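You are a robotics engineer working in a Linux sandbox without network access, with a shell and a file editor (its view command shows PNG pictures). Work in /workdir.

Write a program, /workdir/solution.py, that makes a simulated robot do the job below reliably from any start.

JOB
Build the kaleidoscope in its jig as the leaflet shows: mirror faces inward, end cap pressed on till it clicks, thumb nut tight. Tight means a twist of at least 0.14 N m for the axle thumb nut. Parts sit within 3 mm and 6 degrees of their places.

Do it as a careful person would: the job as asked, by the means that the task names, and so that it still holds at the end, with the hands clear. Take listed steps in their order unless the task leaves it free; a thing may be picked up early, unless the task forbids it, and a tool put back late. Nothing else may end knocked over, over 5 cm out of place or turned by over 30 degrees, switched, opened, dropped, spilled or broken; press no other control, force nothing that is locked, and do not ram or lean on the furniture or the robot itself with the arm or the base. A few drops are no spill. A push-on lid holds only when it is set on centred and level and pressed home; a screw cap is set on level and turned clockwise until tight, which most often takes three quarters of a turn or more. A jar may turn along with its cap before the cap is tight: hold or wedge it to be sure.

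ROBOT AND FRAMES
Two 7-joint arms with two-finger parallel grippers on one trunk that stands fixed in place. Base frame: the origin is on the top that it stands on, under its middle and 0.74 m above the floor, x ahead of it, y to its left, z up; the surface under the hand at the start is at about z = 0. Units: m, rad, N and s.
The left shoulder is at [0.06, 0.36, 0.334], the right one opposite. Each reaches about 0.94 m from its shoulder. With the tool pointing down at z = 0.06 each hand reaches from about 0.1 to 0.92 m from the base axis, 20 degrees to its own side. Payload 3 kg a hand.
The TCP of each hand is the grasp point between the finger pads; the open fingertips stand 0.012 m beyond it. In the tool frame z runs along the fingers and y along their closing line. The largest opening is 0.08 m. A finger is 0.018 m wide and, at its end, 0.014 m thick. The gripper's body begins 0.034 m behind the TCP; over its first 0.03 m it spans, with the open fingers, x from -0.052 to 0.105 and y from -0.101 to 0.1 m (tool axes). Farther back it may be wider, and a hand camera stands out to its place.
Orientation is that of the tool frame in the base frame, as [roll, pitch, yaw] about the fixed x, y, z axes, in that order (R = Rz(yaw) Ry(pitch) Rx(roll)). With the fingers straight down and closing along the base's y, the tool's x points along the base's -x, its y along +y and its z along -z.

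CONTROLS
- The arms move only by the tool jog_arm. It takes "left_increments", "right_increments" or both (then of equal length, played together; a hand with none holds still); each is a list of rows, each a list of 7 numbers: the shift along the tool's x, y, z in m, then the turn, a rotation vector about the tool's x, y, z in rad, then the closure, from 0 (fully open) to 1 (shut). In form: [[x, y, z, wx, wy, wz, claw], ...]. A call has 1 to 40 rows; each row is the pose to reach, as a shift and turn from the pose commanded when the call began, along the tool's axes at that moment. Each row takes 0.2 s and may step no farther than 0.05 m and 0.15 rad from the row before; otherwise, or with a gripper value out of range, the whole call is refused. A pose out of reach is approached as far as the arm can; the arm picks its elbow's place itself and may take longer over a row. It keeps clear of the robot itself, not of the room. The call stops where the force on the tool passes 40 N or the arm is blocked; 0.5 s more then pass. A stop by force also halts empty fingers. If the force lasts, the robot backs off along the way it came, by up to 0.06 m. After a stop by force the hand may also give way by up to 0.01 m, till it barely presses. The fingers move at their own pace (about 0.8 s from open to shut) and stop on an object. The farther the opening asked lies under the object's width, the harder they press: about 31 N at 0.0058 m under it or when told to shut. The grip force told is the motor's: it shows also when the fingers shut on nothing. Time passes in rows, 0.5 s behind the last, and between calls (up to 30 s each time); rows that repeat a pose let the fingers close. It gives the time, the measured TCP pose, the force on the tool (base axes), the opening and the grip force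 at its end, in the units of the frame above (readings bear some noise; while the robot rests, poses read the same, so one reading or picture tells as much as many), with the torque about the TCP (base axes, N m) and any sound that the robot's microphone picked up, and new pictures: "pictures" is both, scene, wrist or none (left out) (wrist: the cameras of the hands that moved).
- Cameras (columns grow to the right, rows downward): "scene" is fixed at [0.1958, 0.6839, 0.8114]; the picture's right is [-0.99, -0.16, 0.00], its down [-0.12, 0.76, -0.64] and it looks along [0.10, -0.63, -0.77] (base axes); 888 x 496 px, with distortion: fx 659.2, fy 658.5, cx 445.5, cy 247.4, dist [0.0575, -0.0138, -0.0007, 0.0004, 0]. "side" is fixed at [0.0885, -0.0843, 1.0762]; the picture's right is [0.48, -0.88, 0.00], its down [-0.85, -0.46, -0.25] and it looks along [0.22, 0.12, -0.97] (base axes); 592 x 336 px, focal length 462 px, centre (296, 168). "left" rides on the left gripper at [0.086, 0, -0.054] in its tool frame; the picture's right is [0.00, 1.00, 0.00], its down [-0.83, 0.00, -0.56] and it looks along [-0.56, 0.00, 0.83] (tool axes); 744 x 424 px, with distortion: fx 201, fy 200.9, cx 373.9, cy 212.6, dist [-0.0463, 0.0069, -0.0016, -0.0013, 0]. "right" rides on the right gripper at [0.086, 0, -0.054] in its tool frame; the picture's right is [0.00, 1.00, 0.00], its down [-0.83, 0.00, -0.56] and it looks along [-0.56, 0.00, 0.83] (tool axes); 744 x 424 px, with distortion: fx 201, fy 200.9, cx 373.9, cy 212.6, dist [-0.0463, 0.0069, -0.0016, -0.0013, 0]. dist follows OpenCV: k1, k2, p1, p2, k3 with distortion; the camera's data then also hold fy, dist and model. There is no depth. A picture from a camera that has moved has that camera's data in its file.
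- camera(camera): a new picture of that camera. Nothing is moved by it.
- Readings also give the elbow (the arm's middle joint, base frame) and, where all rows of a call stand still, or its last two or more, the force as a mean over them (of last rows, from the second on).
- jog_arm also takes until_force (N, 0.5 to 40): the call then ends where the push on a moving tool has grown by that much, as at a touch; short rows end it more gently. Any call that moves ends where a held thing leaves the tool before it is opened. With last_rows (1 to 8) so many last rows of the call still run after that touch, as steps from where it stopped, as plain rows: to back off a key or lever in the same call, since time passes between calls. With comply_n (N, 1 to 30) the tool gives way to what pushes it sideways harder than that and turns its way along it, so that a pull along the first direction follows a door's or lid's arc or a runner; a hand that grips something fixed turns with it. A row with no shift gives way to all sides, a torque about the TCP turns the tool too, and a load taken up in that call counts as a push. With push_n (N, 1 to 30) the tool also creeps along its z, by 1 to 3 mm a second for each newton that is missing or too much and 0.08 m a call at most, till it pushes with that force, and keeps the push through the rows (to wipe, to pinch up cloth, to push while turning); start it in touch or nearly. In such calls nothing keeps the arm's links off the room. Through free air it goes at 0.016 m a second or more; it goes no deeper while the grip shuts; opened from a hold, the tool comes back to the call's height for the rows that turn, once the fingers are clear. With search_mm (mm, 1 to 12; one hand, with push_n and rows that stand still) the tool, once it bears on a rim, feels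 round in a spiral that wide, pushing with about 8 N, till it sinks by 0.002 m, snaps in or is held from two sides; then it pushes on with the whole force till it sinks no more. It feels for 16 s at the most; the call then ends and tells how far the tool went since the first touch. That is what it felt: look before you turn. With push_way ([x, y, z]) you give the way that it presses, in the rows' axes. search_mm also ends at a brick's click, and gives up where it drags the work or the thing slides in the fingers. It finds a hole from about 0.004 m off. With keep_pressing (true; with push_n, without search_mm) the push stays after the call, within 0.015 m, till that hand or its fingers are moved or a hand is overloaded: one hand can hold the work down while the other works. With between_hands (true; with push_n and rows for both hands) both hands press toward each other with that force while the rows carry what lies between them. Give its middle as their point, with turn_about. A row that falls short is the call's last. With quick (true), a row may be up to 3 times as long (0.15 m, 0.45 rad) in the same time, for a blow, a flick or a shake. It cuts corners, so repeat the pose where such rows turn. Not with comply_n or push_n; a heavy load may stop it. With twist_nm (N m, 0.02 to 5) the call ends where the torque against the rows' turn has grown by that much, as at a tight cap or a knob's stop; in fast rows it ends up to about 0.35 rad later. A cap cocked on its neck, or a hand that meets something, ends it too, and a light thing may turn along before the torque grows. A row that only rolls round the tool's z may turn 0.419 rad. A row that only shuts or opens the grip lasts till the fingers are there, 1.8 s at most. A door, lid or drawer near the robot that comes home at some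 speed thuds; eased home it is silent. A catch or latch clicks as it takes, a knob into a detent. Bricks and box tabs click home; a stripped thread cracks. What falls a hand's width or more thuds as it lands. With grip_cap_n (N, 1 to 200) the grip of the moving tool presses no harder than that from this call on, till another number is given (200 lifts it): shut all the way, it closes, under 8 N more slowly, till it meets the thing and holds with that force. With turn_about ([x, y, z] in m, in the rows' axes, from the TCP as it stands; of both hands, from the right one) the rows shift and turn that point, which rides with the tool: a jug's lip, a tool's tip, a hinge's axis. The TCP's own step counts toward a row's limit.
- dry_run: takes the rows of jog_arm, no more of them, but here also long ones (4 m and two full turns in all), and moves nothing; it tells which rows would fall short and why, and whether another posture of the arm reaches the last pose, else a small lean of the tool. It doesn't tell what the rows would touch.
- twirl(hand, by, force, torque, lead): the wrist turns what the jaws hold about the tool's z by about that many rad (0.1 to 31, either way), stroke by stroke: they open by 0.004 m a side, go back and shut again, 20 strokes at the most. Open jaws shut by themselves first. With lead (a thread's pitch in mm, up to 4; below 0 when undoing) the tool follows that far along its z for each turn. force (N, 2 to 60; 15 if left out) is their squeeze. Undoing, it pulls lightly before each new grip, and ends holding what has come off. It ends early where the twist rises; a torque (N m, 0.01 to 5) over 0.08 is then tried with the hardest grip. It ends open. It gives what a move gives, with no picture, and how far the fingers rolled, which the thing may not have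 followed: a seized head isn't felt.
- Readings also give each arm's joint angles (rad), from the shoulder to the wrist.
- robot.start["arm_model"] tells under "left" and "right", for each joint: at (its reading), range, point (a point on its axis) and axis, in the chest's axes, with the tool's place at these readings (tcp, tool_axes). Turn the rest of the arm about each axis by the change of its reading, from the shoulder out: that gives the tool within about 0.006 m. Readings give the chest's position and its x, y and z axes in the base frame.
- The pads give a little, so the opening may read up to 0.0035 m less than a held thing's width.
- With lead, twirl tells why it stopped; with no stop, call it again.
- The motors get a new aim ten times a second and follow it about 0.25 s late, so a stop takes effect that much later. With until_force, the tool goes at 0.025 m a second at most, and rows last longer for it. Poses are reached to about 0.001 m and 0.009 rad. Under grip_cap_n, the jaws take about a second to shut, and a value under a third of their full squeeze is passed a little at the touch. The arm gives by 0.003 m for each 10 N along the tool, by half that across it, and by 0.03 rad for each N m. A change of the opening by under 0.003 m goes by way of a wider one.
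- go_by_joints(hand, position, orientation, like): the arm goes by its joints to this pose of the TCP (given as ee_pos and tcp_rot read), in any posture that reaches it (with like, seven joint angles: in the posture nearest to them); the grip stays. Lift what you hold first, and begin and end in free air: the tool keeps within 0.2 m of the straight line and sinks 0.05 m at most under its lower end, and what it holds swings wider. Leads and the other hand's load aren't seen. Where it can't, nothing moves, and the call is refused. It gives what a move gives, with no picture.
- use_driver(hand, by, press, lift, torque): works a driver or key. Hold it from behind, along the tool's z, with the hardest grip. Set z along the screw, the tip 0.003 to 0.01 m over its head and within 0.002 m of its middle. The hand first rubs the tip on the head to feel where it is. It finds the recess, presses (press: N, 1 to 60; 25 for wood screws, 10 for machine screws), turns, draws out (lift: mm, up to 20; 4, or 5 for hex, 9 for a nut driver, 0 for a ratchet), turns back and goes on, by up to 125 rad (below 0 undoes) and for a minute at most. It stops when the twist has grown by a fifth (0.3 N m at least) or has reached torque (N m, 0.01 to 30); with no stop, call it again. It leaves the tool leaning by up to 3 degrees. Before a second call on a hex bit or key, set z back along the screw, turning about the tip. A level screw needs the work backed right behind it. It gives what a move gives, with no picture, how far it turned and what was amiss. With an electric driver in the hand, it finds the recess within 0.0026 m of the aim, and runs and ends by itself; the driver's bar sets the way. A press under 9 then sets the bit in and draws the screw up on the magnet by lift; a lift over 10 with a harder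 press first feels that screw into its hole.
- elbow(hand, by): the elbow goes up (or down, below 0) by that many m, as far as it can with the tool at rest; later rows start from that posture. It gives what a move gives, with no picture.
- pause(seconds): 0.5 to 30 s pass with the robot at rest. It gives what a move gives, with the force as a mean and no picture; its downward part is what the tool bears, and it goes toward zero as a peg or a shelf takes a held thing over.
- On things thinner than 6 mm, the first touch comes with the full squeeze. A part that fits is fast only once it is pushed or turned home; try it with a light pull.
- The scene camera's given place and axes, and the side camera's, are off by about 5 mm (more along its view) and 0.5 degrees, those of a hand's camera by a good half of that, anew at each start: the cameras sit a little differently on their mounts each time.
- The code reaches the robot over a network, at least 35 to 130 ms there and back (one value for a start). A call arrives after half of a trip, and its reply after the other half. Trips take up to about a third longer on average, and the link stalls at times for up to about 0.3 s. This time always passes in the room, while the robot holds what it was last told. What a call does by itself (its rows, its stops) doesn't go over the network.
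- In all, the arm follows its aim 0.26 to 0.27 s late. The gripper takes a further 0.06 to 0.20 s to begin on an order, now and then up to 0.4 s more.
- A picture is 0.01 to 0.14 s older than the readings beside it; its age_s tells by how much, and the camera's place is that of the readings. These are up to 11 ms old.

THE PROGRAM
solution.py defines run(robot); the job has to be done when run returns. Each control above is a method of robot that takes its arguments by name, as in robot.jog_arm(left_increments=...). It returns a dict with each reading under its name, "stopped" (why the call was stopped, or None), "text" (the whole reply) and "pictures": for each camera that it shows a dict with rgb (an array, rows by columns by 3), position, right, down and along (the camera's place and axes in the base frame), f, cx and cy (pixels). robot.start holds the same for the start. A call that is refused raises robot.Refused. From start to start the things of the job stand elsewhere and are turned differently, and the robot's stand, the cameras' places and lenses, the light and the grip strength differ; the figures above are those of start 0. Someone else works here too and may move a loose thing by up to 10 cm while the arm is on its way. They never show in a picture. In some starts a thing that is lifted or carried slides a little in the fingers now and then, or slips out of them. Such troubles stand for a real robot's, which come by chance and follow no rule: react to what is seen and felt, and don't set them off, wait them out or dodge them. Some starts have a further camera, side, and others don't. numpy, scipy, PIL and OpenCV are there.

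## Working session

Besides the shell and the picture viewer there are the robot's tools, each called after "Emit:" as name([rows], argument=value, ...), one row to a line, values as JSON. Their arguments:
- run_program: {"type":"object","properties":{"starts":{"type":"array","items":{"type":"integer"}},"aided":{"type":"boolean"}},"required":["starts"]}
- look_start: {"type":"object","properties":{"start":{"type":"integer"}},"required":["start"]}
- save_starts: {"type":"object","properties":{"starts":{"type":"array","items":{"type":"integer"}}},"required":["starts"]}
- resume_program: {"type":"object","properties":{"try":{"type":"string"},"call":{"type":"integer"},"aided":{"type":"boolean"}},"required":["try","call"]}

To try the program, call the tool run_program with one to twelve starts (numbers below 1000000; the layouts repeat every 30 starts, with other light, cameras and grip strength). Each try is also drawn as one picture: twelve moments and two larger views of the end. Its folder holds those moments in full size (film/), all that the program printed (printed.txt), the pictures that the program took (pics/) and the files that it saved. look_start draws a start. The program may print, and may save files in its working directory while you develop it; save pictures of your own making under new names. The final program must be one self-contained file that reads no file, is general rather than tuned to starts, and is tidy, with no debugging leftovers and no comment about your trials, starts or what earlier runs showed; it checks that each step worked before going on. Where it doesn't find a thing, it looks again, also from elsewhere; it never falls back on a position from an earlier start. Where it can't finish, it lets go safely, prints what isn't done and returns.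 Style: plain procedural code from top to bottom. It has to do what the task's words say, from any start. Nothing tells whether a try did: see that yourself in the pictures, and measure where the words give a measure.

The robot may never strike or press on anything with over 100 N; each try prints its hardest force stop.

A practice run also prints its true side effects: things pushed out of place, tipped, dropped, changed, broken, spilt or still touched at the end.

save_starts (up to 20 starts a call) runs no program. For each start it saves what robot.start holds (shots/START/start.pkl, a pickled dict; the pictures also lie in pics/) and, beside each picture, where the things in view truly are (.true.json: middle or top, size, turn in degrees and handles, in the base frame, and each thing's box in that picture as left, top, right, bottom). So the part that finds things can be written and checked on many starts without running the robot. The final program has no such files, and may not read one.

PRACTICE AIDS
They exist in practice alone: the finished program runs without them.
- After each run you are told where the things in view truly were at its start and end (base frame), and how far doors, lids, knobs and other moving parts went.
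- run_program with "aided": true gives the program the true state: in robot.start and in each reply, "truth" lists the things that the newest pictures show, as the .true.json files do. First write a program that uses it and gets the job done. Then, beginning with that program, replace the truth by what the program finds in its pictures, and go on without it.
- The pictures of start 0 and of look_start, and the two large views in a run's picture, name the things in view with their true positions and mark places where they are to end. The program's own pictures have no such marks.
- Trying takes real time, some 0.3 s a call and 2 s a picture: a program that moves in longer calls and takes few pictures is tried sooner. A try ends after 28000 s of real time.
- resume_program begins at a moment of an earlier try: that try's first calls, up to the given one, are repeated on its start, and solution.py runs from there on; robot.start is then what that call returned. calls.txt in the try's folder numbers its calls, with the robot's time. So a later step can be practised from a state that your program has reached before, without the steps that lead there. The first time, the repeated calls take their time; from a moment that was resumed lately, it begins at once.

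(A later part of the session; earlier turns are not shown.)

```bash
cd /workdir && cat src/d_move.py src/e_see.py src/f_find.py
```

```text
# ---------------------------------------------------------------- moving

class Setback(Exception):
    """A step did not work out; it may be tried again."""


class NoWay(Setback):
    """The arm at work cannot do what was planned."""


def reading(name):
    return S.reply[f'{S.arm.hand}_{name}']


def note(reply, goal=None):
    """Takes the readings from a reply; goal is the pose that was asked for."""
    S.reply = reply
    S.tool = pose(reading('ee_pos'), Rotation.from_euler('xyz', reading('tcp_rot')).as_matrix())
    S.aim = S.tool if goal is None or reply['stopped'] else goal
    S.q, S.width = np.array(reading('joint angles')), reading('grip_width')
    if S.held:
        S.held.frame = S.tool @ S.grip
        if S.width < 0.006:
            S.held = S.held_name = None
            raise Setback('the part has slipped out of the fingers')
    return reply


def play(rows, goal, **options):
    return note(S.robot.jog_arm(**{f'{S.arm.hand}_increments': [[*row, S.closure] for row in rows]}, **options), goal)


def by_joints(goal, like):
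    reply = note(S.robot.go_by_joints(hand=S.arm.hand, position=goal[:3, 3].tolist(), like=like.tolist(),
                                      orientation=Rotation.from_matrix(goal[:3, :3]).as_euler('xyz').tolist()), goal)
    if reply['stopped']:
        raise Setback('the arm was stopped on its way: ' + reply['stopped'])


def jog(goal, step=0.03, force=8):
    """A straight move of the tool that ends early at a touch of that force. Tells whether it touched."""
    if trace(S.q[None], goal)[1][0] < min(0, arm_gap(S.q[None])[0] - 0.004):
        raise NoWay('the arm has no room for a straight move')
    move = inverse(S.aim) @ goal
    move = np.r_[move[:3, 3], rotvec(move[:3, :3])]
    count = int(min(38, max(np.linalg.norm(move[:3]) / step, np.linalg.norm(move[3:]) / 0.12) + 1))
    stopped = play([(move * min(k / count, 1)).tolist() for k in range(1, count + 2)], goal, until_force=force)['stopped']
    if stopped and 'as much as was asked' not in stopped:
        raise Setback('the hand was stopped: ' + stopped)
    if not stopped and np.linalg.norm((goal - S.tool)[:3, 3]) > 0.008:
        S.aim = S.tool
        raise NoWay('the arm fell short in a straight move')
    return bool(stopped)


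def settle(goal):
    """A short move through free air that ends more exactly than rows do."""
    try:
        by_joints(goal, follow(S.q[None], goal, 6)[0][0])
    except S.robot.Refused:
        jog(goal)


def stand(rows, **options):
    """Rows that ask for no motion, for the fingers or for pressing."""
    play([[0] * 6] * rows, None if options else S.aim, **options)


def set_opening(opening):
    S.closure = float(1 - min(opening, 0.08) / 0.08)
    stand(5)


def travel(postures_to_pass):
    """Takes the arm through postures, in shorter strides where long ones are refused. Tells whether it arrived.

    Rows may come nearer to the robot itself than a move by the joints, so they are the last resort.
    """
    for last in postures_to_pass:
        first, done, stride = S.q, 0.0, 1.2
        length = np.abs(last - first).max() + 1e-6
        while done < 0.999:
            share = done + (1 - done) / np.ceil((1 - done) * length / stride)
            q = first + share * (last - first)
            goal = chain(q[None])[0][0]
            try:
                by_joints(goal, q)
            except S.robot.Refused:
                if (share - done) * length > 0.2:
                    stride = (share - done) * length / 2.9
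                    continue
                S.arm.refused.append(q)
                if np.abs(last - q).max() > 0.45 and np.abs(first - q).max() > 0.45 or jog(goal, step=0.01):
                    return False
                S.arm.refused.pop()
            done = share
    return True


def go_to_best(workplaces, entries, costs, limit=np.inf):
    """Goes to the entry of the best workplace that the arm can serve at a cost under the limit. Returns its index."""
    costs = np.array(costs, float)
    for patience in (0, 0, 200, 200):
        for cost, index, q in options_for(workplaces, entries, costs, limit)[:5]:
            way = route(q, patience)
            if not way:
                costs[index] += 1
            elif travel(way):
                return index
            else:
                break
    raise NoWay('the arm cannot get there')


def rise(least=0.04):
    """Lifts the hand straight up until it, and what it holds, is well clear of everything."""
    lifts = np.arange(least, 0.15, 0.01)
    gaps = hand_gap(np.array([shifted(S.aim, lift * UP) for lift in lifts]), max(S.width, 0.01))
    if jog(shifted(S.aim, lifts[np.argmax(gaps > 0.005)] * UP), step=0.01, force=12):
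        raise Setback('the hand caught on something as it rose')


def park():
    for _ in range(3):
        way = route(PARKED, 200)
        if way and travel(way):
            return
        rise()
    raise Setback('the arm cannot be parked')


def use_hand(hand):
    """Changes over to that hand, if the other one is at work."""
    if hand != S.arm.hand:
        park()
        switch_arm(hand)
        note(S.reply)
        S.closure = float(np.clip(1 - S.width / 0.08, 0, 1))


# ---------------------------------------------------------------- seeing: models are fitted to the edges in pictures

STEP = 0.25
CAMERA = np.array([0.086, 0.0, -0.054])


def view_of(picture):
    axes = np.array([picture['right'], picture['down'], picture['along']]).T
    return SimpleNamespace(image=picture['rgb'].astype(np.float32), camera=pose(apply(S.tool, CAMERA), spin(rotvec(axes))),
                           focus=np.array([picture['f'], picture.get('fy', picture['f'])]),
                           centre=np.array([picture['cx'], picture['cy']]), dist=picture.get('dist', np.zeros(5)),
                           tool=S.tool, opening=S.width)


def shoot():
    note(S.robot.pause(seconds=0.5), S.aim)
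    return view_of(S.robot.camera(camera=S.arm.hand)['pictures'][S.arm.hand])


def eye_of(view):
    return (view.camera @ S.arm.mount)[:3, 3]


def project(view, points):
    local = apply(inverse(view.camera @ S.arm.mount), points)
    x, y = np.clip(local[:, :2] / np.maximum(local[:, 2:], 1e-3), -2.5, 2.5).T
    k1, k2, p1, p2, k3 = view.dist
    r = x * x + y * y
    radial = 1 + r * (k1 + r * (k2 + r * k3))
    return view.centre + view.focus * np.c_[x * radial + 2 * p1 * x * y + p2 * (r + 2 * x * x),
                                            y * radial + 2 * p2 * x * y + p1 * (r + 2 * y * y)]


def sample(image, pixels):
    pixels = pixels.astype(np.float32)
    return cv2.remap(image, pixels[..., 0], pixels[..., 1], cv2.INTER_CUBIC, borderMode=cv2.BORDER_REPLICATE)


def in_sight(view, points, own=None):
    """Which points lie in the picture with nothing known in front of them. own is the thing that they belong to."""
    eye, pixels = eye_of(view), project(view, points)
    seen = ((pixels > 4) & (pixels < np.array(view.image.shape[1::-1]) - 5)).all(1)
    blockers = [(view.tool, np.c_[np.r_[np.eye(3), -np.eye(3)], np.r_[high, -low]], 0.0005) for low, high in hand_blocks(view.opening)[:6]]
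    for item in {id(item): item for item in (S.board, S.held, own, *S.things.values()) if item}.values():
        blockers += [(item.frame, part.planes, -0.0003 if item is own or item is S.board else 0.0015) for part in item.solids]
    for frame, planes, growth in blockers:
        planes = np.c_[planes[:, :3], -planes[:, 3] - growth] @ inverse(frame)
        here, there = points[seen] @ planes[:, :3].T + planes[:, 3], planes[:, :3] @ eye + planes[:, 3]
        share = here / (here - there + 1e-12)
        enters, leaves = np.where(here > there, share, 0).max(1, initial=0), np.where(here > there, 1, share).min(1, initial=1)
        seen[seen] = enters >= leaves
    return seen


def rim_of(part, spacing):
    """Points round a solid's outline and its direction there."""
    if part.round:
        middle = part.outline.mean(0)
        radius = np.linalg.norm(part.outline[0] - middle)
        spokes = ring(1, max(12, int(2 * np.pi * (radius + 0.001) / spacing)))
        return middle + radius * spokes, spokes[:, ::-1] * (-1, 1)
    points, ways = [], []
    for corner, side in zip(part.outline, np.roll(part.outline, -1, 0) - part.outline):
        shares = np.linspace(0, 1, int(np.linalg.norm(side) / spacing) + 1)[1:-1]
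        points.append(corner + np.outer(shares, side))
        ways.append(np.tile(unit(side), (len(shares), 1)))
    return np.concatenate(points), np.concatenate(ways)


def silhouette(part, eye):
    """Points on a solid's outline as the eye sees it, and the outline's direction there, anticlockwise."""
    sight = eye - (*part.outline.mean(0), part.high)
    spacing = np.linalg.norm(sight) / 100
    rim, way = rim_of(part, spacing)
    facing = ((eye[:2] - rim) * way[:, ::-1] * (1, -1)).sum(1) > 0
    points, ways = [], []
    for z, lid_faces, sign in ((part.high, eye[2] > part.high, 1), (part.low, eye[2] < part.low, -1)):
        points.append(np.c_[rim, np.full(len(rim), z)][facing != lid_faces])
        ways.append(np.c_[way, np.zeros(len(rim))][facing != lid_faces] * (sign if lid_faces else -sign))
    facing = part.planes[:-2, :3] @ eye > part.planes[:-2, 3]
    heights = np.linspace(part.low, part.high, int((part.high - part.low) / spacing * np.linalg.norm(unit(sight)[:2])) + 1)[1:-1]
    for corner in np.flatnonzero(facing != np.roll(facing, 1)):
        points.append(np.c_[np.tile(part.outline[corner], (len(heights), 1)), heights])
        ways.append(np.tile(-UP if facing[corner] else UP, (len(heights), 1)))
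    return np.concatenate(points), np.concatenate(ways)


def edges_of(item, view):
    """The edge points that a thing shows in a view and their directions, both in the thing's frame, and their tints."""
    parts = [part for part in item.solids if part.tint]
    points, ways = zip(*[silhouette(part, apply(inverse(item.frame), eye_of(view))) for part in parts])
    tints = np.repeat([part.tint for part in parts], [len(some) for some in points], axis=0)
    points, ways = np.concatenate(points), np.concatenate(ways)
    seen = in_sight(view, apply(item.frame, points), item)
    return points[seen], ways[seen], tints[seen]


def pad_edges(view):
    """The same for the faces that the black finger pads turn to the camera, in the tool frame."""
    side = view.opening / 2 / MM
    outlines = [silhouette(solid(oblong(-8.75, 8.75, y, y + 9.6), -4, 9.1), CAMERA) for y in (side, -side - 9.6)]
    points, ways = map(np.concatenate, zip(*outlines))
    keep = (points[:, 0] > 0.0087) & (np.abs(points[:, 1]) > (side + 3) * MM)
    return points[keep], ways[keep], np.tile(DARK, (keep.sum(), 1))


def contrasts(view, pixels, normals, tints, reach):
    """How sharply the tint falls across each edge, in steps from -reach to reach pixels outward.

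    Brass may glare instead, and a mirror may show any colour.
    """
    offsets = np.arange(-reach / STEP - 2, reach / STEP + 3) * STEP
    lines = pixels[:, None] + offsets[:, None] * normals[:, None]
    colours = sum(sample(view.image, lines + shift * normals[:, None, ::-1] * (1, -1)) for shift in (-1, 0, 1)) / 3
    glaring = (tints == BRASS).all(1)[:, None] & (np.roll(colours[..., 0], 3, 1)[:, :-4] > 240)
    colours = colours * S.arm.balance
    falls = colours[:, :-4] - colours[:, 4:]
    light = colours[:, len(offsets) // 2 - 8:len(offsets) // 2 + 9].mean((1, 2))
    tinted = (falls * tints[:, None]).sum(2)
    # The camera sharpens its pictures, which draws a faint reversed edge on each side of a strong one.
    tinted -= 0.12 * np.maximum(maximum_filter1d(-tinted, 25), 0)
    change = np.abs(falls).mean(2)
    change = (tints == GREY).all(1)[:, None] * (change - 0.2 * maximum_filter1d(change, 25))
    return np.maximum.reduce([tinted, glaring * np.maximum(falls.mean(2), 0), change]) / (light[:, None] + 25)


def best_change(peaks, slopes, amounts, change, search):
    """The change of the unknowns that brings most edge points onto peaks of contrast, and how well each then lies."""
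    reach = (peaks.shape[1] - 1) / 2 * STEP
    random = np.random.default_rng(0)
    for scale in (1, 0.4, 0.15) if search else ():
        table = gaussian_filter1d(maximum_filter1d(peaks, 3 + 2 * int(reach * scale / 4)), 1.5)
        tries = change + search * scale * np.r_[[0 * change], random.normal(size=(700, len(change)))]
        columns = np.clip((slopes @ tries.T + reach) / STEP + 0.5, 0, peaks.shape[1] - 1).astype(int)
        change = tries[np.argmax(np.take_along_axis(table, columns, 1).sum(0) - ((amounts + tries) ** 2).sum(1))]
    for width in (1.0, 0.8, 0.6, 0.6, 0.6):
        misses = np.arange(peaks.shape[1]) * STEP - reach - (slopes @ change)[:, None]
        pulls = peaks * np.exp(-0.5 * (misses / width) ** 2)
        pull = pulls.sum(1)
        weights, misses = 4 * pull / (pull + 0.3), (pulls * misses).sum(1) / (pull + 1e-9)
        change = change + np.linalg.solve((slopes.T * weights) @ slopes + np.eye(len(change)), slopes.T @ (weights * misses) - amounts - change)
    S.dbg = 0, 0, 0, misses, pull
    return change, np.minimum(pull / 0.5, 1)


def fit(views, items, spreads, mount_spread=(0, 0, 0, 0, 0, 0)):
    """Moves things, and the camera on its mount, until their edges lie on those in the pictures.

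    A spread tells how unsure a frame is, in mm and degrees: along and about its own axes if the hand carries it, else the base's.
    Returns the share of the edge points that found an edge, and their number.
    """
    pivots = [item.frame if item is S.held else pose(middle_of(item)) for item in items] + [S.arm.mount]
    rests = inverse(pivots) @ np.array([item.frame for item in items] + [S.arm.mount])
    spread = (np.array([*spreads, mount_spread]) * np.repeat([MM, np.pi / 180], 3)).ravel()
    basis = np.diag(spread)[spread > 0]

    def place(amounts):
        *frames, S.arm.mount = pivots @ np.array([pose(change[:3], spin(change[3:])) for change in (amounts @ basis).reshape(-1, 6)]) @ rests
        for item, frame in zip(items, frames):
            item.frame = frame

    def pixels_at(amounts, ahead=0.0):
        place(amounts)
        return [project(view, apply(item.frame, points + ahead * ways)) for view, item, points, ways, _ in edges]

    amounts, swell = np.zeros(len(basis)), 0.0
    for search in (1.0, 0.25, 0.0):
        edges = [(view, item, *edges_of(item, view)) for view in views for item in items]
        if any(mount_spread):
            edges += [(view, SimpleNamespace(frame=view.tool), *pad_edges(view)) for view in views]
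        edges = [edge for edge in edges if len(edge[2])]
        if not edges:
            return 0.0, 0
        pixels = pixels_at(amounts)
        normals = [unit(ahead - here)[:, ::-1] * (-1, 1) for ahead, here in zip(pixels_at(amounts, 1e-4), pixels)]
        slopes = np.array([((np.concatenate(pixels_at(amounts + step)) - np.concatenate(pixels)) * np.concatenate(normals)).sum(1)
                           for step in 0.01 * np.eye(len(basis))]).T / 0.01
        reach = int(min(3 + 2.5 * search * np.median(np.linalg.norm(slopes, axis=1)), 30))
        contrast = np.concatenate([contrasts(edge[0], here, normal, edge[4], reach) for edge, here, normal in zip(edges, pixels, normals)])
        peaks = np.where(contrast >= maximum_filter1d(contrast, 5), contrast ** 2 / (contrast ** 2 + 0.06 ** 2), 0)
        # Blur makes a whole outline look a little larger or smaller, which is one more unknown.
        change, found = best_change(peaks, np.c_[slopes, np.full(len(slopes), 0.15)], np.r_[amounts, 0], np.r_[0 * amounts, swell], search)
        amounts, swell = amounts + change[:-1], change[-1]
        place(amounts)
    return found.mean(), len(found)


# ---------------------------------------------------------------- finding things

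CELL = 0.0025


def from_above(view, xs, ys, lift):
    """A grid of points a little over the table or the board, and the colour that the view shows at each."""
    points = np.stack(np.broadcast_arrays(xs[:, None], ys, 0.0), -1)
    points[..., 2] = floor_at(points, 0) + lift
    pixels = project(view, points.reshape(-1, 3)).reshape(len(xs), len(ys), 2)
    return points, sample(view.image, pixels) * S.arm.balance


def find_board(view):
    """Lays the board's outline over the wood that a view shows. Tells whether it fits."""
    xs, ys = np.arange(0.05, 0.65, 0.005), np.arange(-0.7, 0.7, 0.005)
    points, colours = from_above(view, xs, ys, 0)
    red, green, blue = np.moveaxis(colours, -1, 0) + 1
    wooden = (red > 0.97 * green) & (red < 1.4 * green) & (red > 1.15 * blue)
    votes = in_sight(view, points.reshape(-1, 3)).reshape(wooden.shape) * np.where(wooden, 1.0, -1.0)
    size = (2 * BOARD_HALF / 0.005).astype(int)
    inner, outer = [cv2.boxFilter(votes, -1, (int(size[1] + more), int(size[0] + more)), normalize=False, borderType=cv2.BORDER_CONSTANT)
                    for more in (0, 16)]
    row, column = np.unravel_index(np.argmax(2 * inner - outer), votes.shape)
    S.board.frame = pose((xs[row], ys[column], 0))
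    fit([view], [S.board], [(10, 10, 0, 0, 0, 1)])
    mount = S.arm.mount
    share, count = fit([view], [S.board], [(2, 2, 0, 0, 0, 0.3)], (2, 2, 2, 0.2, 0.2, 0.2))
    S.arm.mount = mount
    return share > 0.6 and count > 150


def colours_at(view, points, own=None):
    """The balanced colours at those of the points that are in sight."""
    return (sample(view.image, project(view, points)[None])[0] * S.arm.balance)[in_sight(view, points, own)]


def balance_colours(views):
    points = apply(S.board.frame, [(x, y, BOARD_TOP + 0.001) for x in np.arange(-0.14, 0.15, 0.02) for y in np.arange(-0.34, 0.35, 0.02)])
    wood = np.median(np.concatenate([colours_at(view, points) for view in views]), axis=0)
    S.arm.balance = S.arm.balance * WOOD / wood * wood.mean()


def round_scores(part, colours):
    """How well a part's colour and size fit at each cell of a map, and how far it stands out there."""
    vivid = np.ptp(colours, axis=-1) * (-0.5 if part.tint is DARK else 0.7)
    tint = ((colours @ part.tint + vivid) / (colours.mean(-1) + 25)).astype(np.float32)
    inside, nearby = [cv2.GaussianBlur(tint, (0, 0), share * part.radius / CELL) for share in (0.45, 0.3)]
    steps = np.round(ring(1.5 * part.radius + 0.005, 12) / CELL).astype(int)
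    contrast = inside - np.sort([np.roll(nearby, step, (0, 1)) for step in steps], axis=0)[-4]
    return contrast + inside, contrast, np.zeros(contrast.shape)


def strip_scores(colours):
    """The same for a lying mirror, which is bluer than the wood on both its sides, with its best heading at each cell."""
    tint = np.clip(colours @ GREY / (colours.mean(-1) + 25), 0, 0.3).astype(np.float32)
    cells = np.stack(np.mgrid[-32:33, -32:33], -1) * CELL
    headings, contrasts = np.arange(0, 180, 10), []
    for heading in headings:
        along, across = np.moveaxis(cells @ rot('z', heading)[:2, :2], -1, 0)
        zones = [(np.abs(along) < 0.061) & (np.abs(across - middle) < half) for middle, half in ((0, 0.015), (0.025, 0.006), (-0.025, 0.006))]
        zones.append((np.abs(np.abs(along) - 0.071) < 0.006) & (np.abs(across) < 0.015))
        inside, left, right, ends = [cv2.filter2D(tint, -1, zone / zone.sum()) for zone in zones]
        contrasts.append(inside - 0.7 * np.maximum(left, right) - 0.3 * ends)
    return np.max(contrasts, 0), np.max(contrasts, 0), headings[np.argmax(contrasts, 0)]


def blobs(name, view):
    """Places in a view that have about a thing's colour and size, each as a score and a pose."""
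    middle = S.board.frame[:3, 3]
    points, colours = from_above(view, middle[0] + np.arange(-0.32, 0.42, CELL), middle[1] + np.arange(-0.6, 0.6, CELL), 0.007)
    score, contrast, heading = round_scores(PARTS[name], colours) if name in PARTS else strip_scores(colours)
    peaks = (contrast > 0.08) & (contrast >= cv2.dilate(contrast, np.ones((7, 7))))
    points, score, heading = points[peaks], score[peaks], heading[peaks]
    eye = eye_of(view)
    ways = unit(points - eye)
    off_robot = (np.linalg.norm(np.cross(ways[:, None], S.body[:, :3] - eye), axis=-1) > 0.75 * S.body[:, 3]).all(1)
    keep = off_robot & (room_gap(points) > 0) & (ways[:, 2] < -0.4) & in_sight(view, points)
    return [(score[i], pose(points[i], rot('z', heading[i]))) for i in np.flatnonzero(keep)]


def resting_poses(name, place, tilt):
    """The ways that a part may lie round a place with that tilt."""
    beyond = (np.abs((inverse(S.board.frame) @ place)[:2, 3]) - BOARD_HALF).max()
    overhang = tilt == PROPPED and beyond > -PARTS[name].radius
    floors = [floor for floor, possible in ((BOARD_TOP, beyond < 0.008), (0, beyond > PARTS[name].radius - 0.012 or overhang)) if possible]
    upright = tilt % 180 == 0
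    headings = [0] if upright else range(0, 180 if name == 'spacer' else 360, 60 if tilt == PROPPED else 45)
    twists = (0, 40, 80) if name == 'cap' and (upright or tilt == PROPPED) else [0]
    doubt = (1, 1, 0.7, 2, 2, 3 * (name == 'cap')) if tilt == PROPPED else (1, 1, 0, 0, 0, 3 * (name == 'cap' or not upright))
    turns = [rot('z', heading) @ rot('y', tilt) @ rot('z', twist) for heading, twist in product(headings, twists)]
    return [thing(name, laid(thing(name, pose(turn=turn)), (*place[:2, 3], floor)), doubt) for turn, floor in product(turns, floors)]


def fallen_mirrors(place, propped):
    """The ways that a mirror may lie along a place's x axis, flat or propped up."""
    ground = np.r_[place[:2, 3], floor_at(place[:3, 3], 0)]
    props = [(0, 0.024), (0, 0.008), (10, 0), (-10, 0), (20, 0), (-20, 0)] if propped else [(0, 0)]
    return [thing('fallen mirror', laid(thing('mirror', pose(turn=place[:3, :3] @ rot('y', slope - 90))), ground + height * UP),
                  (1.3, 1.3, 1.2 * propped, 1.2 * propped, 1.2 * propped, 1)) for slope, height in props]


def shows_back(mirror, views):
    """Whether the side of a mirror that the views show is its dark green back."""
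    colours = [colours_at(view, apply(mirror.frame, MIRROR_FACE * (np.sign(apply(inverse(mirror.frame), eye_of(view))[0]), 1, 1)), mirror)
               for view in views]
    red, green, blue = np.concatenate(colours).T
    return np.sum((green > 1.07 * red) & (green > 0.95 * blue)) > 0.6 * len(red)


def match(item, views, size):
    """Fits a lying thing that may be so many mm off. Gives how well it fits, from 0 to 1; the usual way of lying counts for more."""
    share, count = fit(views, [item], [size * item.doubt])
    unusual = item.doubt[2] > 0 if item.kind == 'fallen mirror' else tilt_of(item.frame) > 2
    return share * count / (count + 2) - 0.05 * unusual


def overlaps(item):
    """Whether a part would stand right in another one."""
    return item.kind in PARTS and any(np.linalg.norm(middle_of(item) - middle_of(other)) < 0.8 * max(radius_of(name), radius_of(item.kind))
                                      for name, other in S.things.items() if name in PARTS)


def best_pose(name, places, views, size):
    """How well a thing fits at the best of the places, and the thing as it lies there. The likeliest place comes first."""
    tilts, ranks = PARTS[name].tilts if name in PARTS else (0, PROPPED), range(len(places))
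    best = (0, None)
    for rank, tilt in [*product(ranks[:1], tilts), *product(ranks[1:], tilts[:1]), *product(ranks[1:3], tilts[1:])]:
        if best[0] < (0.8 if rank and tilt else 0.88):
            items = resting_poses(name, places[rank], tilt) if name in PARTS else fallen_mirrors(places[rank], tilt > 0)
            handicap = 0.04 * (rank > 0)
            best = max([best] + [(match(item, views, size) - handicap - 0.25 * overlaps(item), item) for item in items], key=lambda found: found[0])
    return best


def turn_to_marker(wheel, views, nearly=False):
    """Turns a wheel's frame so that its one yellow or blue pane lies at 120 degrees; if it nearly does, by the spokes alone."""
    spots = np.concatenate([np.c_[ring(radius, 120), np.full(120, 0.004)] for radius in (0.02, 0.025, 0.03)])
    turns = np.exp(1j * np.arctan2(spots[:, 1], spots[:, 0]))
    marker = spokes = 0
    for view in views:
        points = apply(wheel.frame, spots)
        red, green, blue = (sample(view.image, project(view, points)[None])[0] * S.arm.balance).T + 5
        weight = in_sight(view, points, wheel) / np.linalg.norm(eye_of(view) - wheel.frame[:3, 3]) ** 2
        odd = (green - blue > 0.65 * (red - blue)) & (blue < 0.6 * red) if wheel.kind == 'red wheel' else blue > 1.35 * np.maximum(red, green)
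        pale = np.minimum.reduce([red, green, blue]) / np.maximum.reduce([red, green, blue])
        marker, spokes = marker + (weight * odd) @ turns, spokes - (weight * (pale - pale.mean())) @ turns ** 6
    angle = np.radians(120) if nearly else np.angle(marker)
    angle += np.angle(spokes * np.exp(-6j * angle)) / 6
    wheel.frame = wheel.frame @ pose(turn=rot('z', np.degrees(angle) - 120))


def orient(item, views):
    """Settles what an outline does not tell: how a wheel is turned, and which side of a fallen mirror is up."""
    if 'wheel' in item.kind:
        turn_to_marker(item, views)
    elif item.kind == 'fallen mirror' and shows_back(item, views) != (item.frame[2, 0] > 0):
        item.frame = item.frame @ pose(turn=rot('z', 180))


def find(name, views):
    """Looks for a loose thing all over the views. Tells whether it was found."""
    S.things.pop(name, None)
    places = []
    for _, place in sorted([blob for view in views for blob in blobs(name, view)], key=lambda blob: -blob[0]):
        apart = all(np.linalg.norm((place - other)[:3, 3]) > min(radius_of(name), 0.04) for other in places)
        if len(places) < 8 and apart and not overlaps(thing(name if name in PARTS else 'mirror', place)):
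            places.append(place)
    quality, item = best_pose(name, places, views, 4)
    S.dbg2 = quality, len(places)
    if quality < 0.68:
        return False
    S.things[name] = item
    orient(item, views)
    return True
```

```bash
cd /workdir && cat src/g_look.py src/h_hand.py
```

```text
# ---------------------------------------------------------------- looking round

# Places for the right camera in the board's frame, each with the hand's yaws to choose from and its lean. The left one mirrors them.
LOOKOUTS = (((0, -0.22, 0.34), (60, 90, 30, 0), 34), ((0.003, 0.003, 0.31), (90, 60, 120), 34),
            ((0.06, -0.16, 0.36), (180, 160, 140), 20), ((0.02, 0.15, 0.37), (200, 180, 160), 30), ((0.086, 0, 0.32), (180, 160), 0),
            ((-0.12, -0.1, 0.3), (30, 0, 60), 34), ((0.1, -0.3, 0.3), (0, 30, 60), 34), ((-0.08, 0.2, 0.33), (60, 30, 90), 34),
            ((0.13, 0.1, 0.33), (120, 90, 60), 34), ((-0.08, -0.32, 0.28), (0, -30, 30), 45))


def look_from(eye, yaws, lean):
    """A list with the view from a place, empty if the arm cannot get there."""
    turns = [rot('z', S.arm.sense * yaw) @ rot('y', lean) @ DOWN for yaw in yaws]
    tools = np.array([pose(eye - turn @ CAMERA, turn) for turn in turns])
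    try:
        go_to_best(tools, tools, np.where(hand_gap(tools, S.width) > 0.012, 0.3 * np.arange(len(tools)), np.inf), 2.0)
    except NoWay:
        return []
    return [shoot()]


def look_from_lookout(eye, yaws, lean):
    return look_from(apply(S.board.frame, np.multiply(eye, (1, S.arm.sense, 1))), yaws, lean)


def in_holder(name):
    place = np.multiply(HOLDERS[MIRRORS.index(name)], MM)
    return thing('mirror', S.board.frame @ pose((*place, 0.1382)), (1, 1, 0.1, 0.3, 0.5, 0.7))


def stands_in_holder(name):
    return name in MIRRORS and tilt_of(S.things[name].frame) < 30


def lay_out_board():
    """Puts the jig, the barrel and the mirrors where the board holds them."""
    S.things.update({name: in_holder(name) for name in MIRRORS}, jig=thing('jig', S.board.frame), barrel=thing('barrel', S.board.frame))


def tour(slack):
    """Sets the camera's colours and mount right by the board and the barrel, which may be off by slack. Returns the views."""
    views = [view for lookout in LOOKOUTS[:5] for view in look_from_lookout(*lookout)]
    if len(views) < 3:
        raise Setback('the camera cannot be brought round the board')
    balance_colours(views)
    if slack:
        fit(views, [S.board], [(8, 8, 0, 0, 0, 0.5)])
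    fit(views, [S.board], [np.multiply(slack, (1.5, 1.5, 0, 0, 0, 0.2))], (2.5, 2.5, 4, 0.3, 0.3, 0.3))
    if slack:
        lay_out_board()
    fixtures = [S.board, S.things['jig'], S.things['barrel']]
    if fit(views, fixtures, [np.multiply(slack, (1, 1, 0, 0, 0, 0.2))] * 3, (1, 1, 1, 0.1, 0.1, 0.1))[0] < 0.7:
        raise Setback('the board and the barrel do not look as they should')
    S.arm.calibrated = True
    return views


def survey(_):
    """Finds the board and the parts with the right hand's camera."""
    use_hand('right')
    for eye in ((0.35, -0.05, 0.47), (0.33, -0.17, 0.52), (0.33, 0.08, 0.52)):
        views = look_from(np.array(eye), (0, 30), 34)
        if views and find_board(views[0]):
            break
    else:
        raise Setback('the board is not to be seen')
    lay_out_board()
    views += tour(1)
    for name in PARTS:
        find(name, views)


def take_over(hand):
    """Goes on with that hand, whose camera is first set right if it has not been used yet."""
    use_hand(hand)
    if not S.arm.calibrated:
        review(tour(0))


def locate(name, lookouts=LOOKOUTS):
    """Looks for a loose part from one place after another. Tells whether it was found."""
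    views = []
    for lookout in lookouts:
        views = views[-2:] + look_from_lookout(*lookout)
        review(views, name)
        if name in S.things:
            return True
    return False


def review(views, wanted=None):
    """Checks the loose parts against fresh views, and looks in them for those that are not where they were.

    Only the wanted part is given up for lost where it is neither seen in its place nor found elsewhere.
    """
    for name in [wanted] * (wanted in MIRRORS) + list(PARTS):
        if name in S.seated or name == S.held_name:
            continue
        item = S.things.get(name)
        if item:
            frame = item.frame
            share, count = fit(views, [item], [1.5 * item.doubt])
            item.frame = frame
            if share > 0.55 or count < 12:
                continue
        if not find(name, views) and item and name != wanted:
            S.things[name] = item


def look_closely(name, first):
    """Makes sure of a lying thing's place from just above it."""
    view, item = shoot(), S.things[name]
    before = middle_of(item)
    quality = match(item, [view], 2)
    if stands_in_holder(name):
        if quality < 0.5 or not shows_back(item, [view]):
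            del S.things[name]
            raise Setback('no dark mirror back is to be seen in the holder')
        return
    if first:
        del S.things[name]
        other_quality, other = best_pose(name, [pose(middle_of(item), rot('z', heading_of(item.frame)))], [view], 2)
        S.things[name] = other if other_quality > max(quality + 0.04, 0.6) else item
        orient(S.things[name], [view])
    if first or quality < 0.55:
        review([view], name)
    if S.things.get(name) is not item or quality < 0.55 or np.linalg.norm(middle_of(item) - before) > 0.006:
        raise Setback(f'the {name} does not lie as it did')


def look_at_load():
    """Measures how the held thing sits in the fingers: about as before, or else slid. Tells whether it was seen."""
    view, item = shoot(), S.held
    before, tool_axes, found = item.frame, np.abs(S.grip[:3, :3]), []
    angular = np.array([1, 1, S.held_name in ('cap', *MIRRORS)])
    near = np.r_[1, 1, 0.4 * angular[2], (0.4, 1.5, 0.7) @ tool_axes * angular * angular[2]]
    far = np.r_[(3, 1, 3) @ tool_axes, (2, 5, 4) @ tool_axes * angular]
    for spread, handicap in ((near, 0), (0.6 * far, 0.04), (1.4 * far, 0.05)):
        item.frame = before
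        found.append((fit([view], [item], [spread])[0] - handicap, item.frame))
        if found[-1][0] > 0.96:
            break
    share, item.frame = max(found, key=lambda found: found[0])
    if share < 0.5:
        item.frame = before
        return False
    if 'wheel' in item.kind:
        turn_to_marker(item, [view], nearly=True)
    S.grip = inverse(S.tool) @ item.frame
    return True


# ---------------------------------------------------------------- picking up and putting down

WALLS = dict(zip(MIRRORS, (0, -120, -240)))
# The heights of the parts' feet in their seats; the nut's is where its thread begins to bite.
SEAT_HEIGHTS = {'cap': 0.122, 'red wheel': 0.151, 'spacer': 0.165, 'green wheel': 0.175, 'nut': 0.1945}
NUT_HOME = 0.1895
# Yaws of the right hand that the wrist reaches comfortably over the barrel.
EASY_YAWS = (-75, 205)
# A grip of this cost or more only serves to set a part down somewhere better.
DETOUR = 2.0
LEANS = (0, 10, 20, 30, 38, 45, -10, -20, -25)


def seats_of(name):
    """The frames that a thing may have in its seat, in the barrel's frame."""
    if name in MIRRORS:
        return pose(turn=rot('z', WALLS[name])) @ pose((0.0113, 0, 0.137)) @ np.array([np.eye(4), OTHER_END])
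    place = SEAT_HEIGHTS[name] * UP + (name != 'cap') * AXLE
    return np.array([pose(place, rot('z', yaw)) for yaw in range(0, 360, {'cap': 120, 'spacer': 20, 'nut': 20}.get(name, 360))])


def seat_costs(name, grips):
    """How awkward each grip is at each of the thing's seats; infinite where it will not do."""
    costs = []
    for seat in seats_of(name):
        tools = S.things['barrel'].frame @ seat @ grips
        yaws = (S.arm.sense * np.degrees(np.arctan2(-tools[:, 0, 1], tools[:, 1, 1])) + 115) % 360 - 115
        lean = 180 - tilt_of(tools)
        if name in MIRRORS:
            costs.append(np.where((lean < 60) & (tools[:, 2, 3] > 0.105), np.maximum(lean - 45, 0) / 10, np.inf))
            continue
        good = (EASY_YAWS[0] < yaws) & (yaws < EASY_YAWS[1]) & (lean < (28 if name == 'cap' else 9))
        if name == 'cap':
            good[good] = hand_gap(tools[good], 0.036, (name, *MIRRORS), load=False) > 0.003
        costs.append(np.where(good, lean / 60 + np.abs(yaws - 70) / 500, np.inf))
    return np.array(costs)


def grip(height, yaw, lean):
    """The tool's pose round an upright part, with the fingertips' lowest corner at that height."""
    sine = np.sin(np.radians(lean))
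    return pose(turn=rot('z', yaw)) @ pose((-0.007 * sine, 0, height + 0.009 * abs(sine)), rot('y', lean) @ DOWN) @ pose((0, 0, -0.012))


def part_grips(item):
    """Grips in a lying part's frame, and the width that each spans. A toppled part is taken wherever it is widest."""
    part, tilt = PARTS[item.kind], tilt_of(item.frame)
    if tilt < 30 or (item.kind == 'cap' and tilt < 150):
        leans = LEANS if tilt < 30 else (50, 60, 75, 90, -70, -90)
        grips = np.array([grip(part.grip_at, yaw, lean) for lean, yaw in product(leans, range(0, 360, 10))])
        return grips, np.full(len(grips), part.width)
    middle, skin = middle_of(item), apply(item.frame, skin_of(item))
    height = max(middle[2] - 0.0055, skin[:, 2].min() + 0.0015)
    works = pose((*middle[:2], height), rot('z', heading_of(item.frame))) @ [grip(0, yaw, lean) for lean, yaw in product(LEANS, range(0, 360, 10))]
    return inverse(item.frame) @ works, 2 * np.abs((skin - middle) @ works[:, :3, 1].T).max(0)


def mirror_grips(item):
    """Grips across a lying mirror's width, in its frame: aslant at an end, so that it can be hung straight down, or else nearer its middle."""
    side, grips = np.sign(item.frame[2, 0]), []
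    for end, inset, lean in product((np.eye(4), OTHER_END), (0.015, 0.025, 0.04, 0.06), (45, 38, 25, 10, 0, -15)):
        underside = end @ pose((-0.001 * side, 0, -inset), rot('z', 90 + 90 * side) @ rot('y', -90))
        place = (item.frame @ underside)[:3, 3]
        grips.append(underside @ grip(max(floor_at(place, 0.01) + 0.001 - place[2], -0.004), 0, lean))
    return np.array(grips), np.full(len(grips), 0.032)


def clearance(name, works, widths, openings):
    """How far the hand stays from all else as it comes down open to each pose, and as it closes there."""
    gaps, sizes = np.full(len(works), np.inf), np.ceil(np.array([openings] * 4 + [widths]) / 0.002) * 0.002
    for lift, size in zip((0, 0.02, 0.04, 0.06, 0), sizes):
        for opening in np.unique(size):
            left = (gaps > 0.003) & (size == opening)
            gaps[left] = np.minimum(gaps[left], hand_gap(shifted(works[left], lift * UP), opening, (name,)))
    return gaps


def unrest(name, turns):
    """By how many degrees a thing that is turned so differs from how it should lie: upright, or a mirror flat."""
    if name in MIRRORS:
        return np.degrees(np.arccos(np.minimum(np.abs(turns[..., 2, 0]), 1)))
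    return np.minimum(tilt_of(turns), 180 - tilt_of(turns) if name == 'spacer' else 180)


def grips_for(name):
    """The tool's possible poses in a thing's frame, their costs and the openings for them."""
    item = S.things[name]
    if stands_in_holder(name):
        leans = (30, 25) if WALLS[name] == 0 else (-20, -15)
        return np.array([pose((0, 0, 0.001), rot('z', 180) @ rot('y', lean) @ DOWN) for lean in leans]), np.array([0, 0.5]), [0.044] * 2
    grips, widths = mirror_grips(item) if name in MIRRORS else part_grips(item)
    openings = np.minimum(widths + 0.012, 0.08)
    gaps = clearance(name, item.frame @ grips, widths, openings)
    if radius_of(name) < 0.02 and (gaps > 0.003).sum() < 6:
        # In a tight spot the hand comes down wide open and off centre, and one finger sweeps the part out as they close.
        grips = np.concatenate([grips @ pose((0, offset, 0)) for offset in (0, 0.021, -0.021)])
        widths, openings = np.tile(widths, 3), np.r_[openings, openings + 0.042, openings + 0.042]
        gaps = clearance(name, item.frame @ grips, widths, openings)
    rest = np.min([unrest(name, rot('y', lean) @ DOWN @ inverse(grips)[:, :3, :3]) for lean in range(-25, 46, 5)], axis=0)
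    detour = DETOUR + (180 - tilt_of(item.frame @ grips)) / 30 + rest / 10
    costs = np.minimum(seat_costs(name, grips).min(0), detour) + 20 * (openings - widths - 0.012) + 100 * np.maximum(0.0075 - gaps, 0)
    return grips, np.where(gaps > 0.003, costs, np.inf), openings


def effort(name):
    """What it costs the arm at work to take a lying thing and bring it to its seat."""
    grips, costs, _ = grips_for(name)
    works = S.things[name].frame @ grips
    options = options_for(works, shifted(works, 0.06 * UP), costs, np.inf)
    if not options:
        return np.inf
    cost, index, _ = options[0]
    works = S.things['barrel'].frame @ seats_of(name) @ grips[index]
    there = options_for(works, shifted(works, 0.12 * UP), seat_costs(name, grips[index:index + 1])[:, 0], 3.0)
    return cost + (there[0][0] if there else DETOUR)


def best_hand(name):
    """The hand that deals with a lying thing most easily, and what that costs."""
    hand, q = S.arm.hand, S.q
    costs = {hand: effort(name) + S.failures[name, hand]}
    if costs[hand] > 1.5:
        other = OTHER[hand]
        switch_arm(other)
        S.q = PARKED
        costs[other] = effort(name) + S.failures[name, other] + 0.5
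        switch_arm(hand)
        S.q = q
    return min(costs.items(), key=lambda pair: pair[1])


def pick(name):
    """Takes a thing up with the best hand and the best grip that it allows."""
    if name not in S.things and not locate(name):
        if name in MIRRORS:
            S.things[name] = in_holder(name)
        raise Setback(f'the {name} is not to be found')
    take_over(best_hand(name)[0])
    item, thin = S.things[name], name in MIRRORS and not stands_in_holder(name)
    grips, costs, openings = grips_for(name)
    set_opening(openings[np.argmin(costs)])
    planned, works = item.frame, item.frame @ grips
    index = go_to_best(works, shifted(works, 0.06 * UP), costs)
    if abs(openings[index] - S.width) > 0.002:
        set_opening(openings[index])
    for first, height in ((True, 0.028), (False, 0.003 * thin)):
        look_closely(name, first)
        if np.linalg.norm(rotvec(planned[:3, :3].T @ item.frame[:3, :3])) > 0.2:
            raise Setback(f'the {name} is turned otherwise than it seemed')
        if jog(shifted(item.frame @ grips[index], height * UP), step=0.005, force=4):
            raise Setback(f'the fingers touched something on the way to the {name}')
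    if thin:
        jog(shifted(S.aim, -0.006 * UP), step=0.001, force=2)
    set_opening(0)
    if not 0.008 < S.width < openings[index] - 0.006:
        set_opening(openings[index])
        raise Setback(f'the fingers did not close on the {name}')
    take_hold(name)
    if jog(shifted(S.aim, 0.06 * UP), step=0.005, force=10):
        raise Setback(f'the {name} caught on something')
    if thin:
        look_at_load()


def take_hold(name):
    """Notes that the fingers have a thing midway between them. The frame of one with two like ends is turned to suit the hand."""
    S.held, S.held_name = S.things.pop(name), name
    S.grip = shifted(inverse(S.tool) @ S.held.frame, apply(inverse(S.tool), middle_of(S.held)) * (0, -1, 0))
    if (name in MIRRORS or name == 'spacer') and S.grip[2, 2] > 0:
        S.grip = S.grip @ pose(2 * apply(inverse(S.held.frame), middle_of(S.held)), rot('x', 180))
    S.held.frame = S.tool @ S.grip


def lower(height, force=3, step=0.003):
    """Lowers the held thing till its frame is at that height or it touches. Tells whether it touched."""
    return jog(shifted(S.aim, (height - (S.aim @ S.grip)[2, 3]) * UP), step, force)


def feel_down(width):
    """Feels round, pressing straight down, until the held part sinks."""
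    stand(3, push_n=4, search_mm=width, push_way=(-S.tool[2, :3]).tolist())


def let_go(frame, opening):
    """Opens the fingers; the thing is then taken to have that frame."""
    S.held.frame = frame
    S.things[S.held_name], S.held, S.held_name = S.held, None, None
    set_opening(opening)


def free_spots(name):
    """The best few places on the board to set a part down at."""
    spots = apply(S.board.frame, [(x, y, BOARD_TOP) for x in np.arange(-0.1, 0.11, 0.02) for y in np.arange(-0.3, 0.31, 0.02)])
    others = np.concatenate([apply(item.frame, skin_of(item)) for item in S.things.values()])
    room = np.linalg.norm(spots[:, None, :2] - others[:, :2], axis=-1).min(1) - radius_of(name)
    from_axle, from_base = [np.linalg.norm((spots - place)[:, :2], axis=1) for place in (apply(S.things['barrel'].frame, AXLE), S.arm.point[0])]
    cost = 30 * np.maximum(0.055 - room, 0) + 20 * np.maximum(0.17 - from_axle, 0) + 10 * np.maximum(np.abs(from_base - 0.5) - 0.15, 0)
    cost += np.linalg.norm(apply(inverse(S.board.frame), spots)[:, :2] - (0.04, -0.19), axis=1)
    best = []
    for index in np.argsort(cost):
        if len(best) < 3 and room[index] > 0.012 and all(np.linalg.norm(spots[index] - other) > 0.05 for other in best):
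            best.append(spots[index])
    return best


def put_down():
    """Sets the held thing down in the open, as nearly as the grip allows in the way that it should lie, and looks how it does."""
    item, name = S.held, S.held_name
    look_at_load()
    leans = np.arange(-40, 47)
    turns = rot('y', leans[:, None]) @ DOWN @ S.grip[:3, :3]
    angles = unrest(name, turns)
    frames, costs = [], []
    for (rank, spot), choice, yaw in product(enumerate(free_spots(name)), range(angles.argmin() % 5, len(leans), 5), range(0, 360, 30)):
        frames.append(laid(thing(item.kind, pose(turn=rot('z', yaw) @ turns[choice])), spot))
        costs.append(np.sqrt(angles[choice]) / 1.5 + rank / 2 + np.abs((yaw_of(frames[-1]) - yaw_of(item.frame) + 180) % 360 - 180) / 900)
    works, opening = np.array(frames) @ inverse(S.grip), min(S.width + 0.014, 0.08)
    costs = np.where(hand_gap(shifted(works, 0.002 * UP), opening, load=False) > 0.003, costs, np.inf)
    index = go_to_best(works, shifted(works, 0.05 * UP), costs)
    review([shoot()])
    if hand_gap(shifted(works[index:index + 1], 0.006 * UP), opening)[0] < 0.002:
        raise Setback('something lies where the part was to go')
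    lower(frames[index][2, 3] - 0.006, force=2, step=0.003)
    let_go(item.frame, opening)
    rise(0.05)
    find(name, [shoot()])


def grip_suits(name):
    return S.held_name == name and np.isfinite(seat_costs(name, inverse(S.grip)[None])).any()


def fetch(name):
    """Ends holding a thing by a grip that suits its seat; one that lies badly is first set down somewhere better."""
    for _ in range(4):
        if not S.held:
            pick(name)
        if grip_suits(name):
            return
        put_down()
    raise Setback(f'no good grip on the {name} was found')
```

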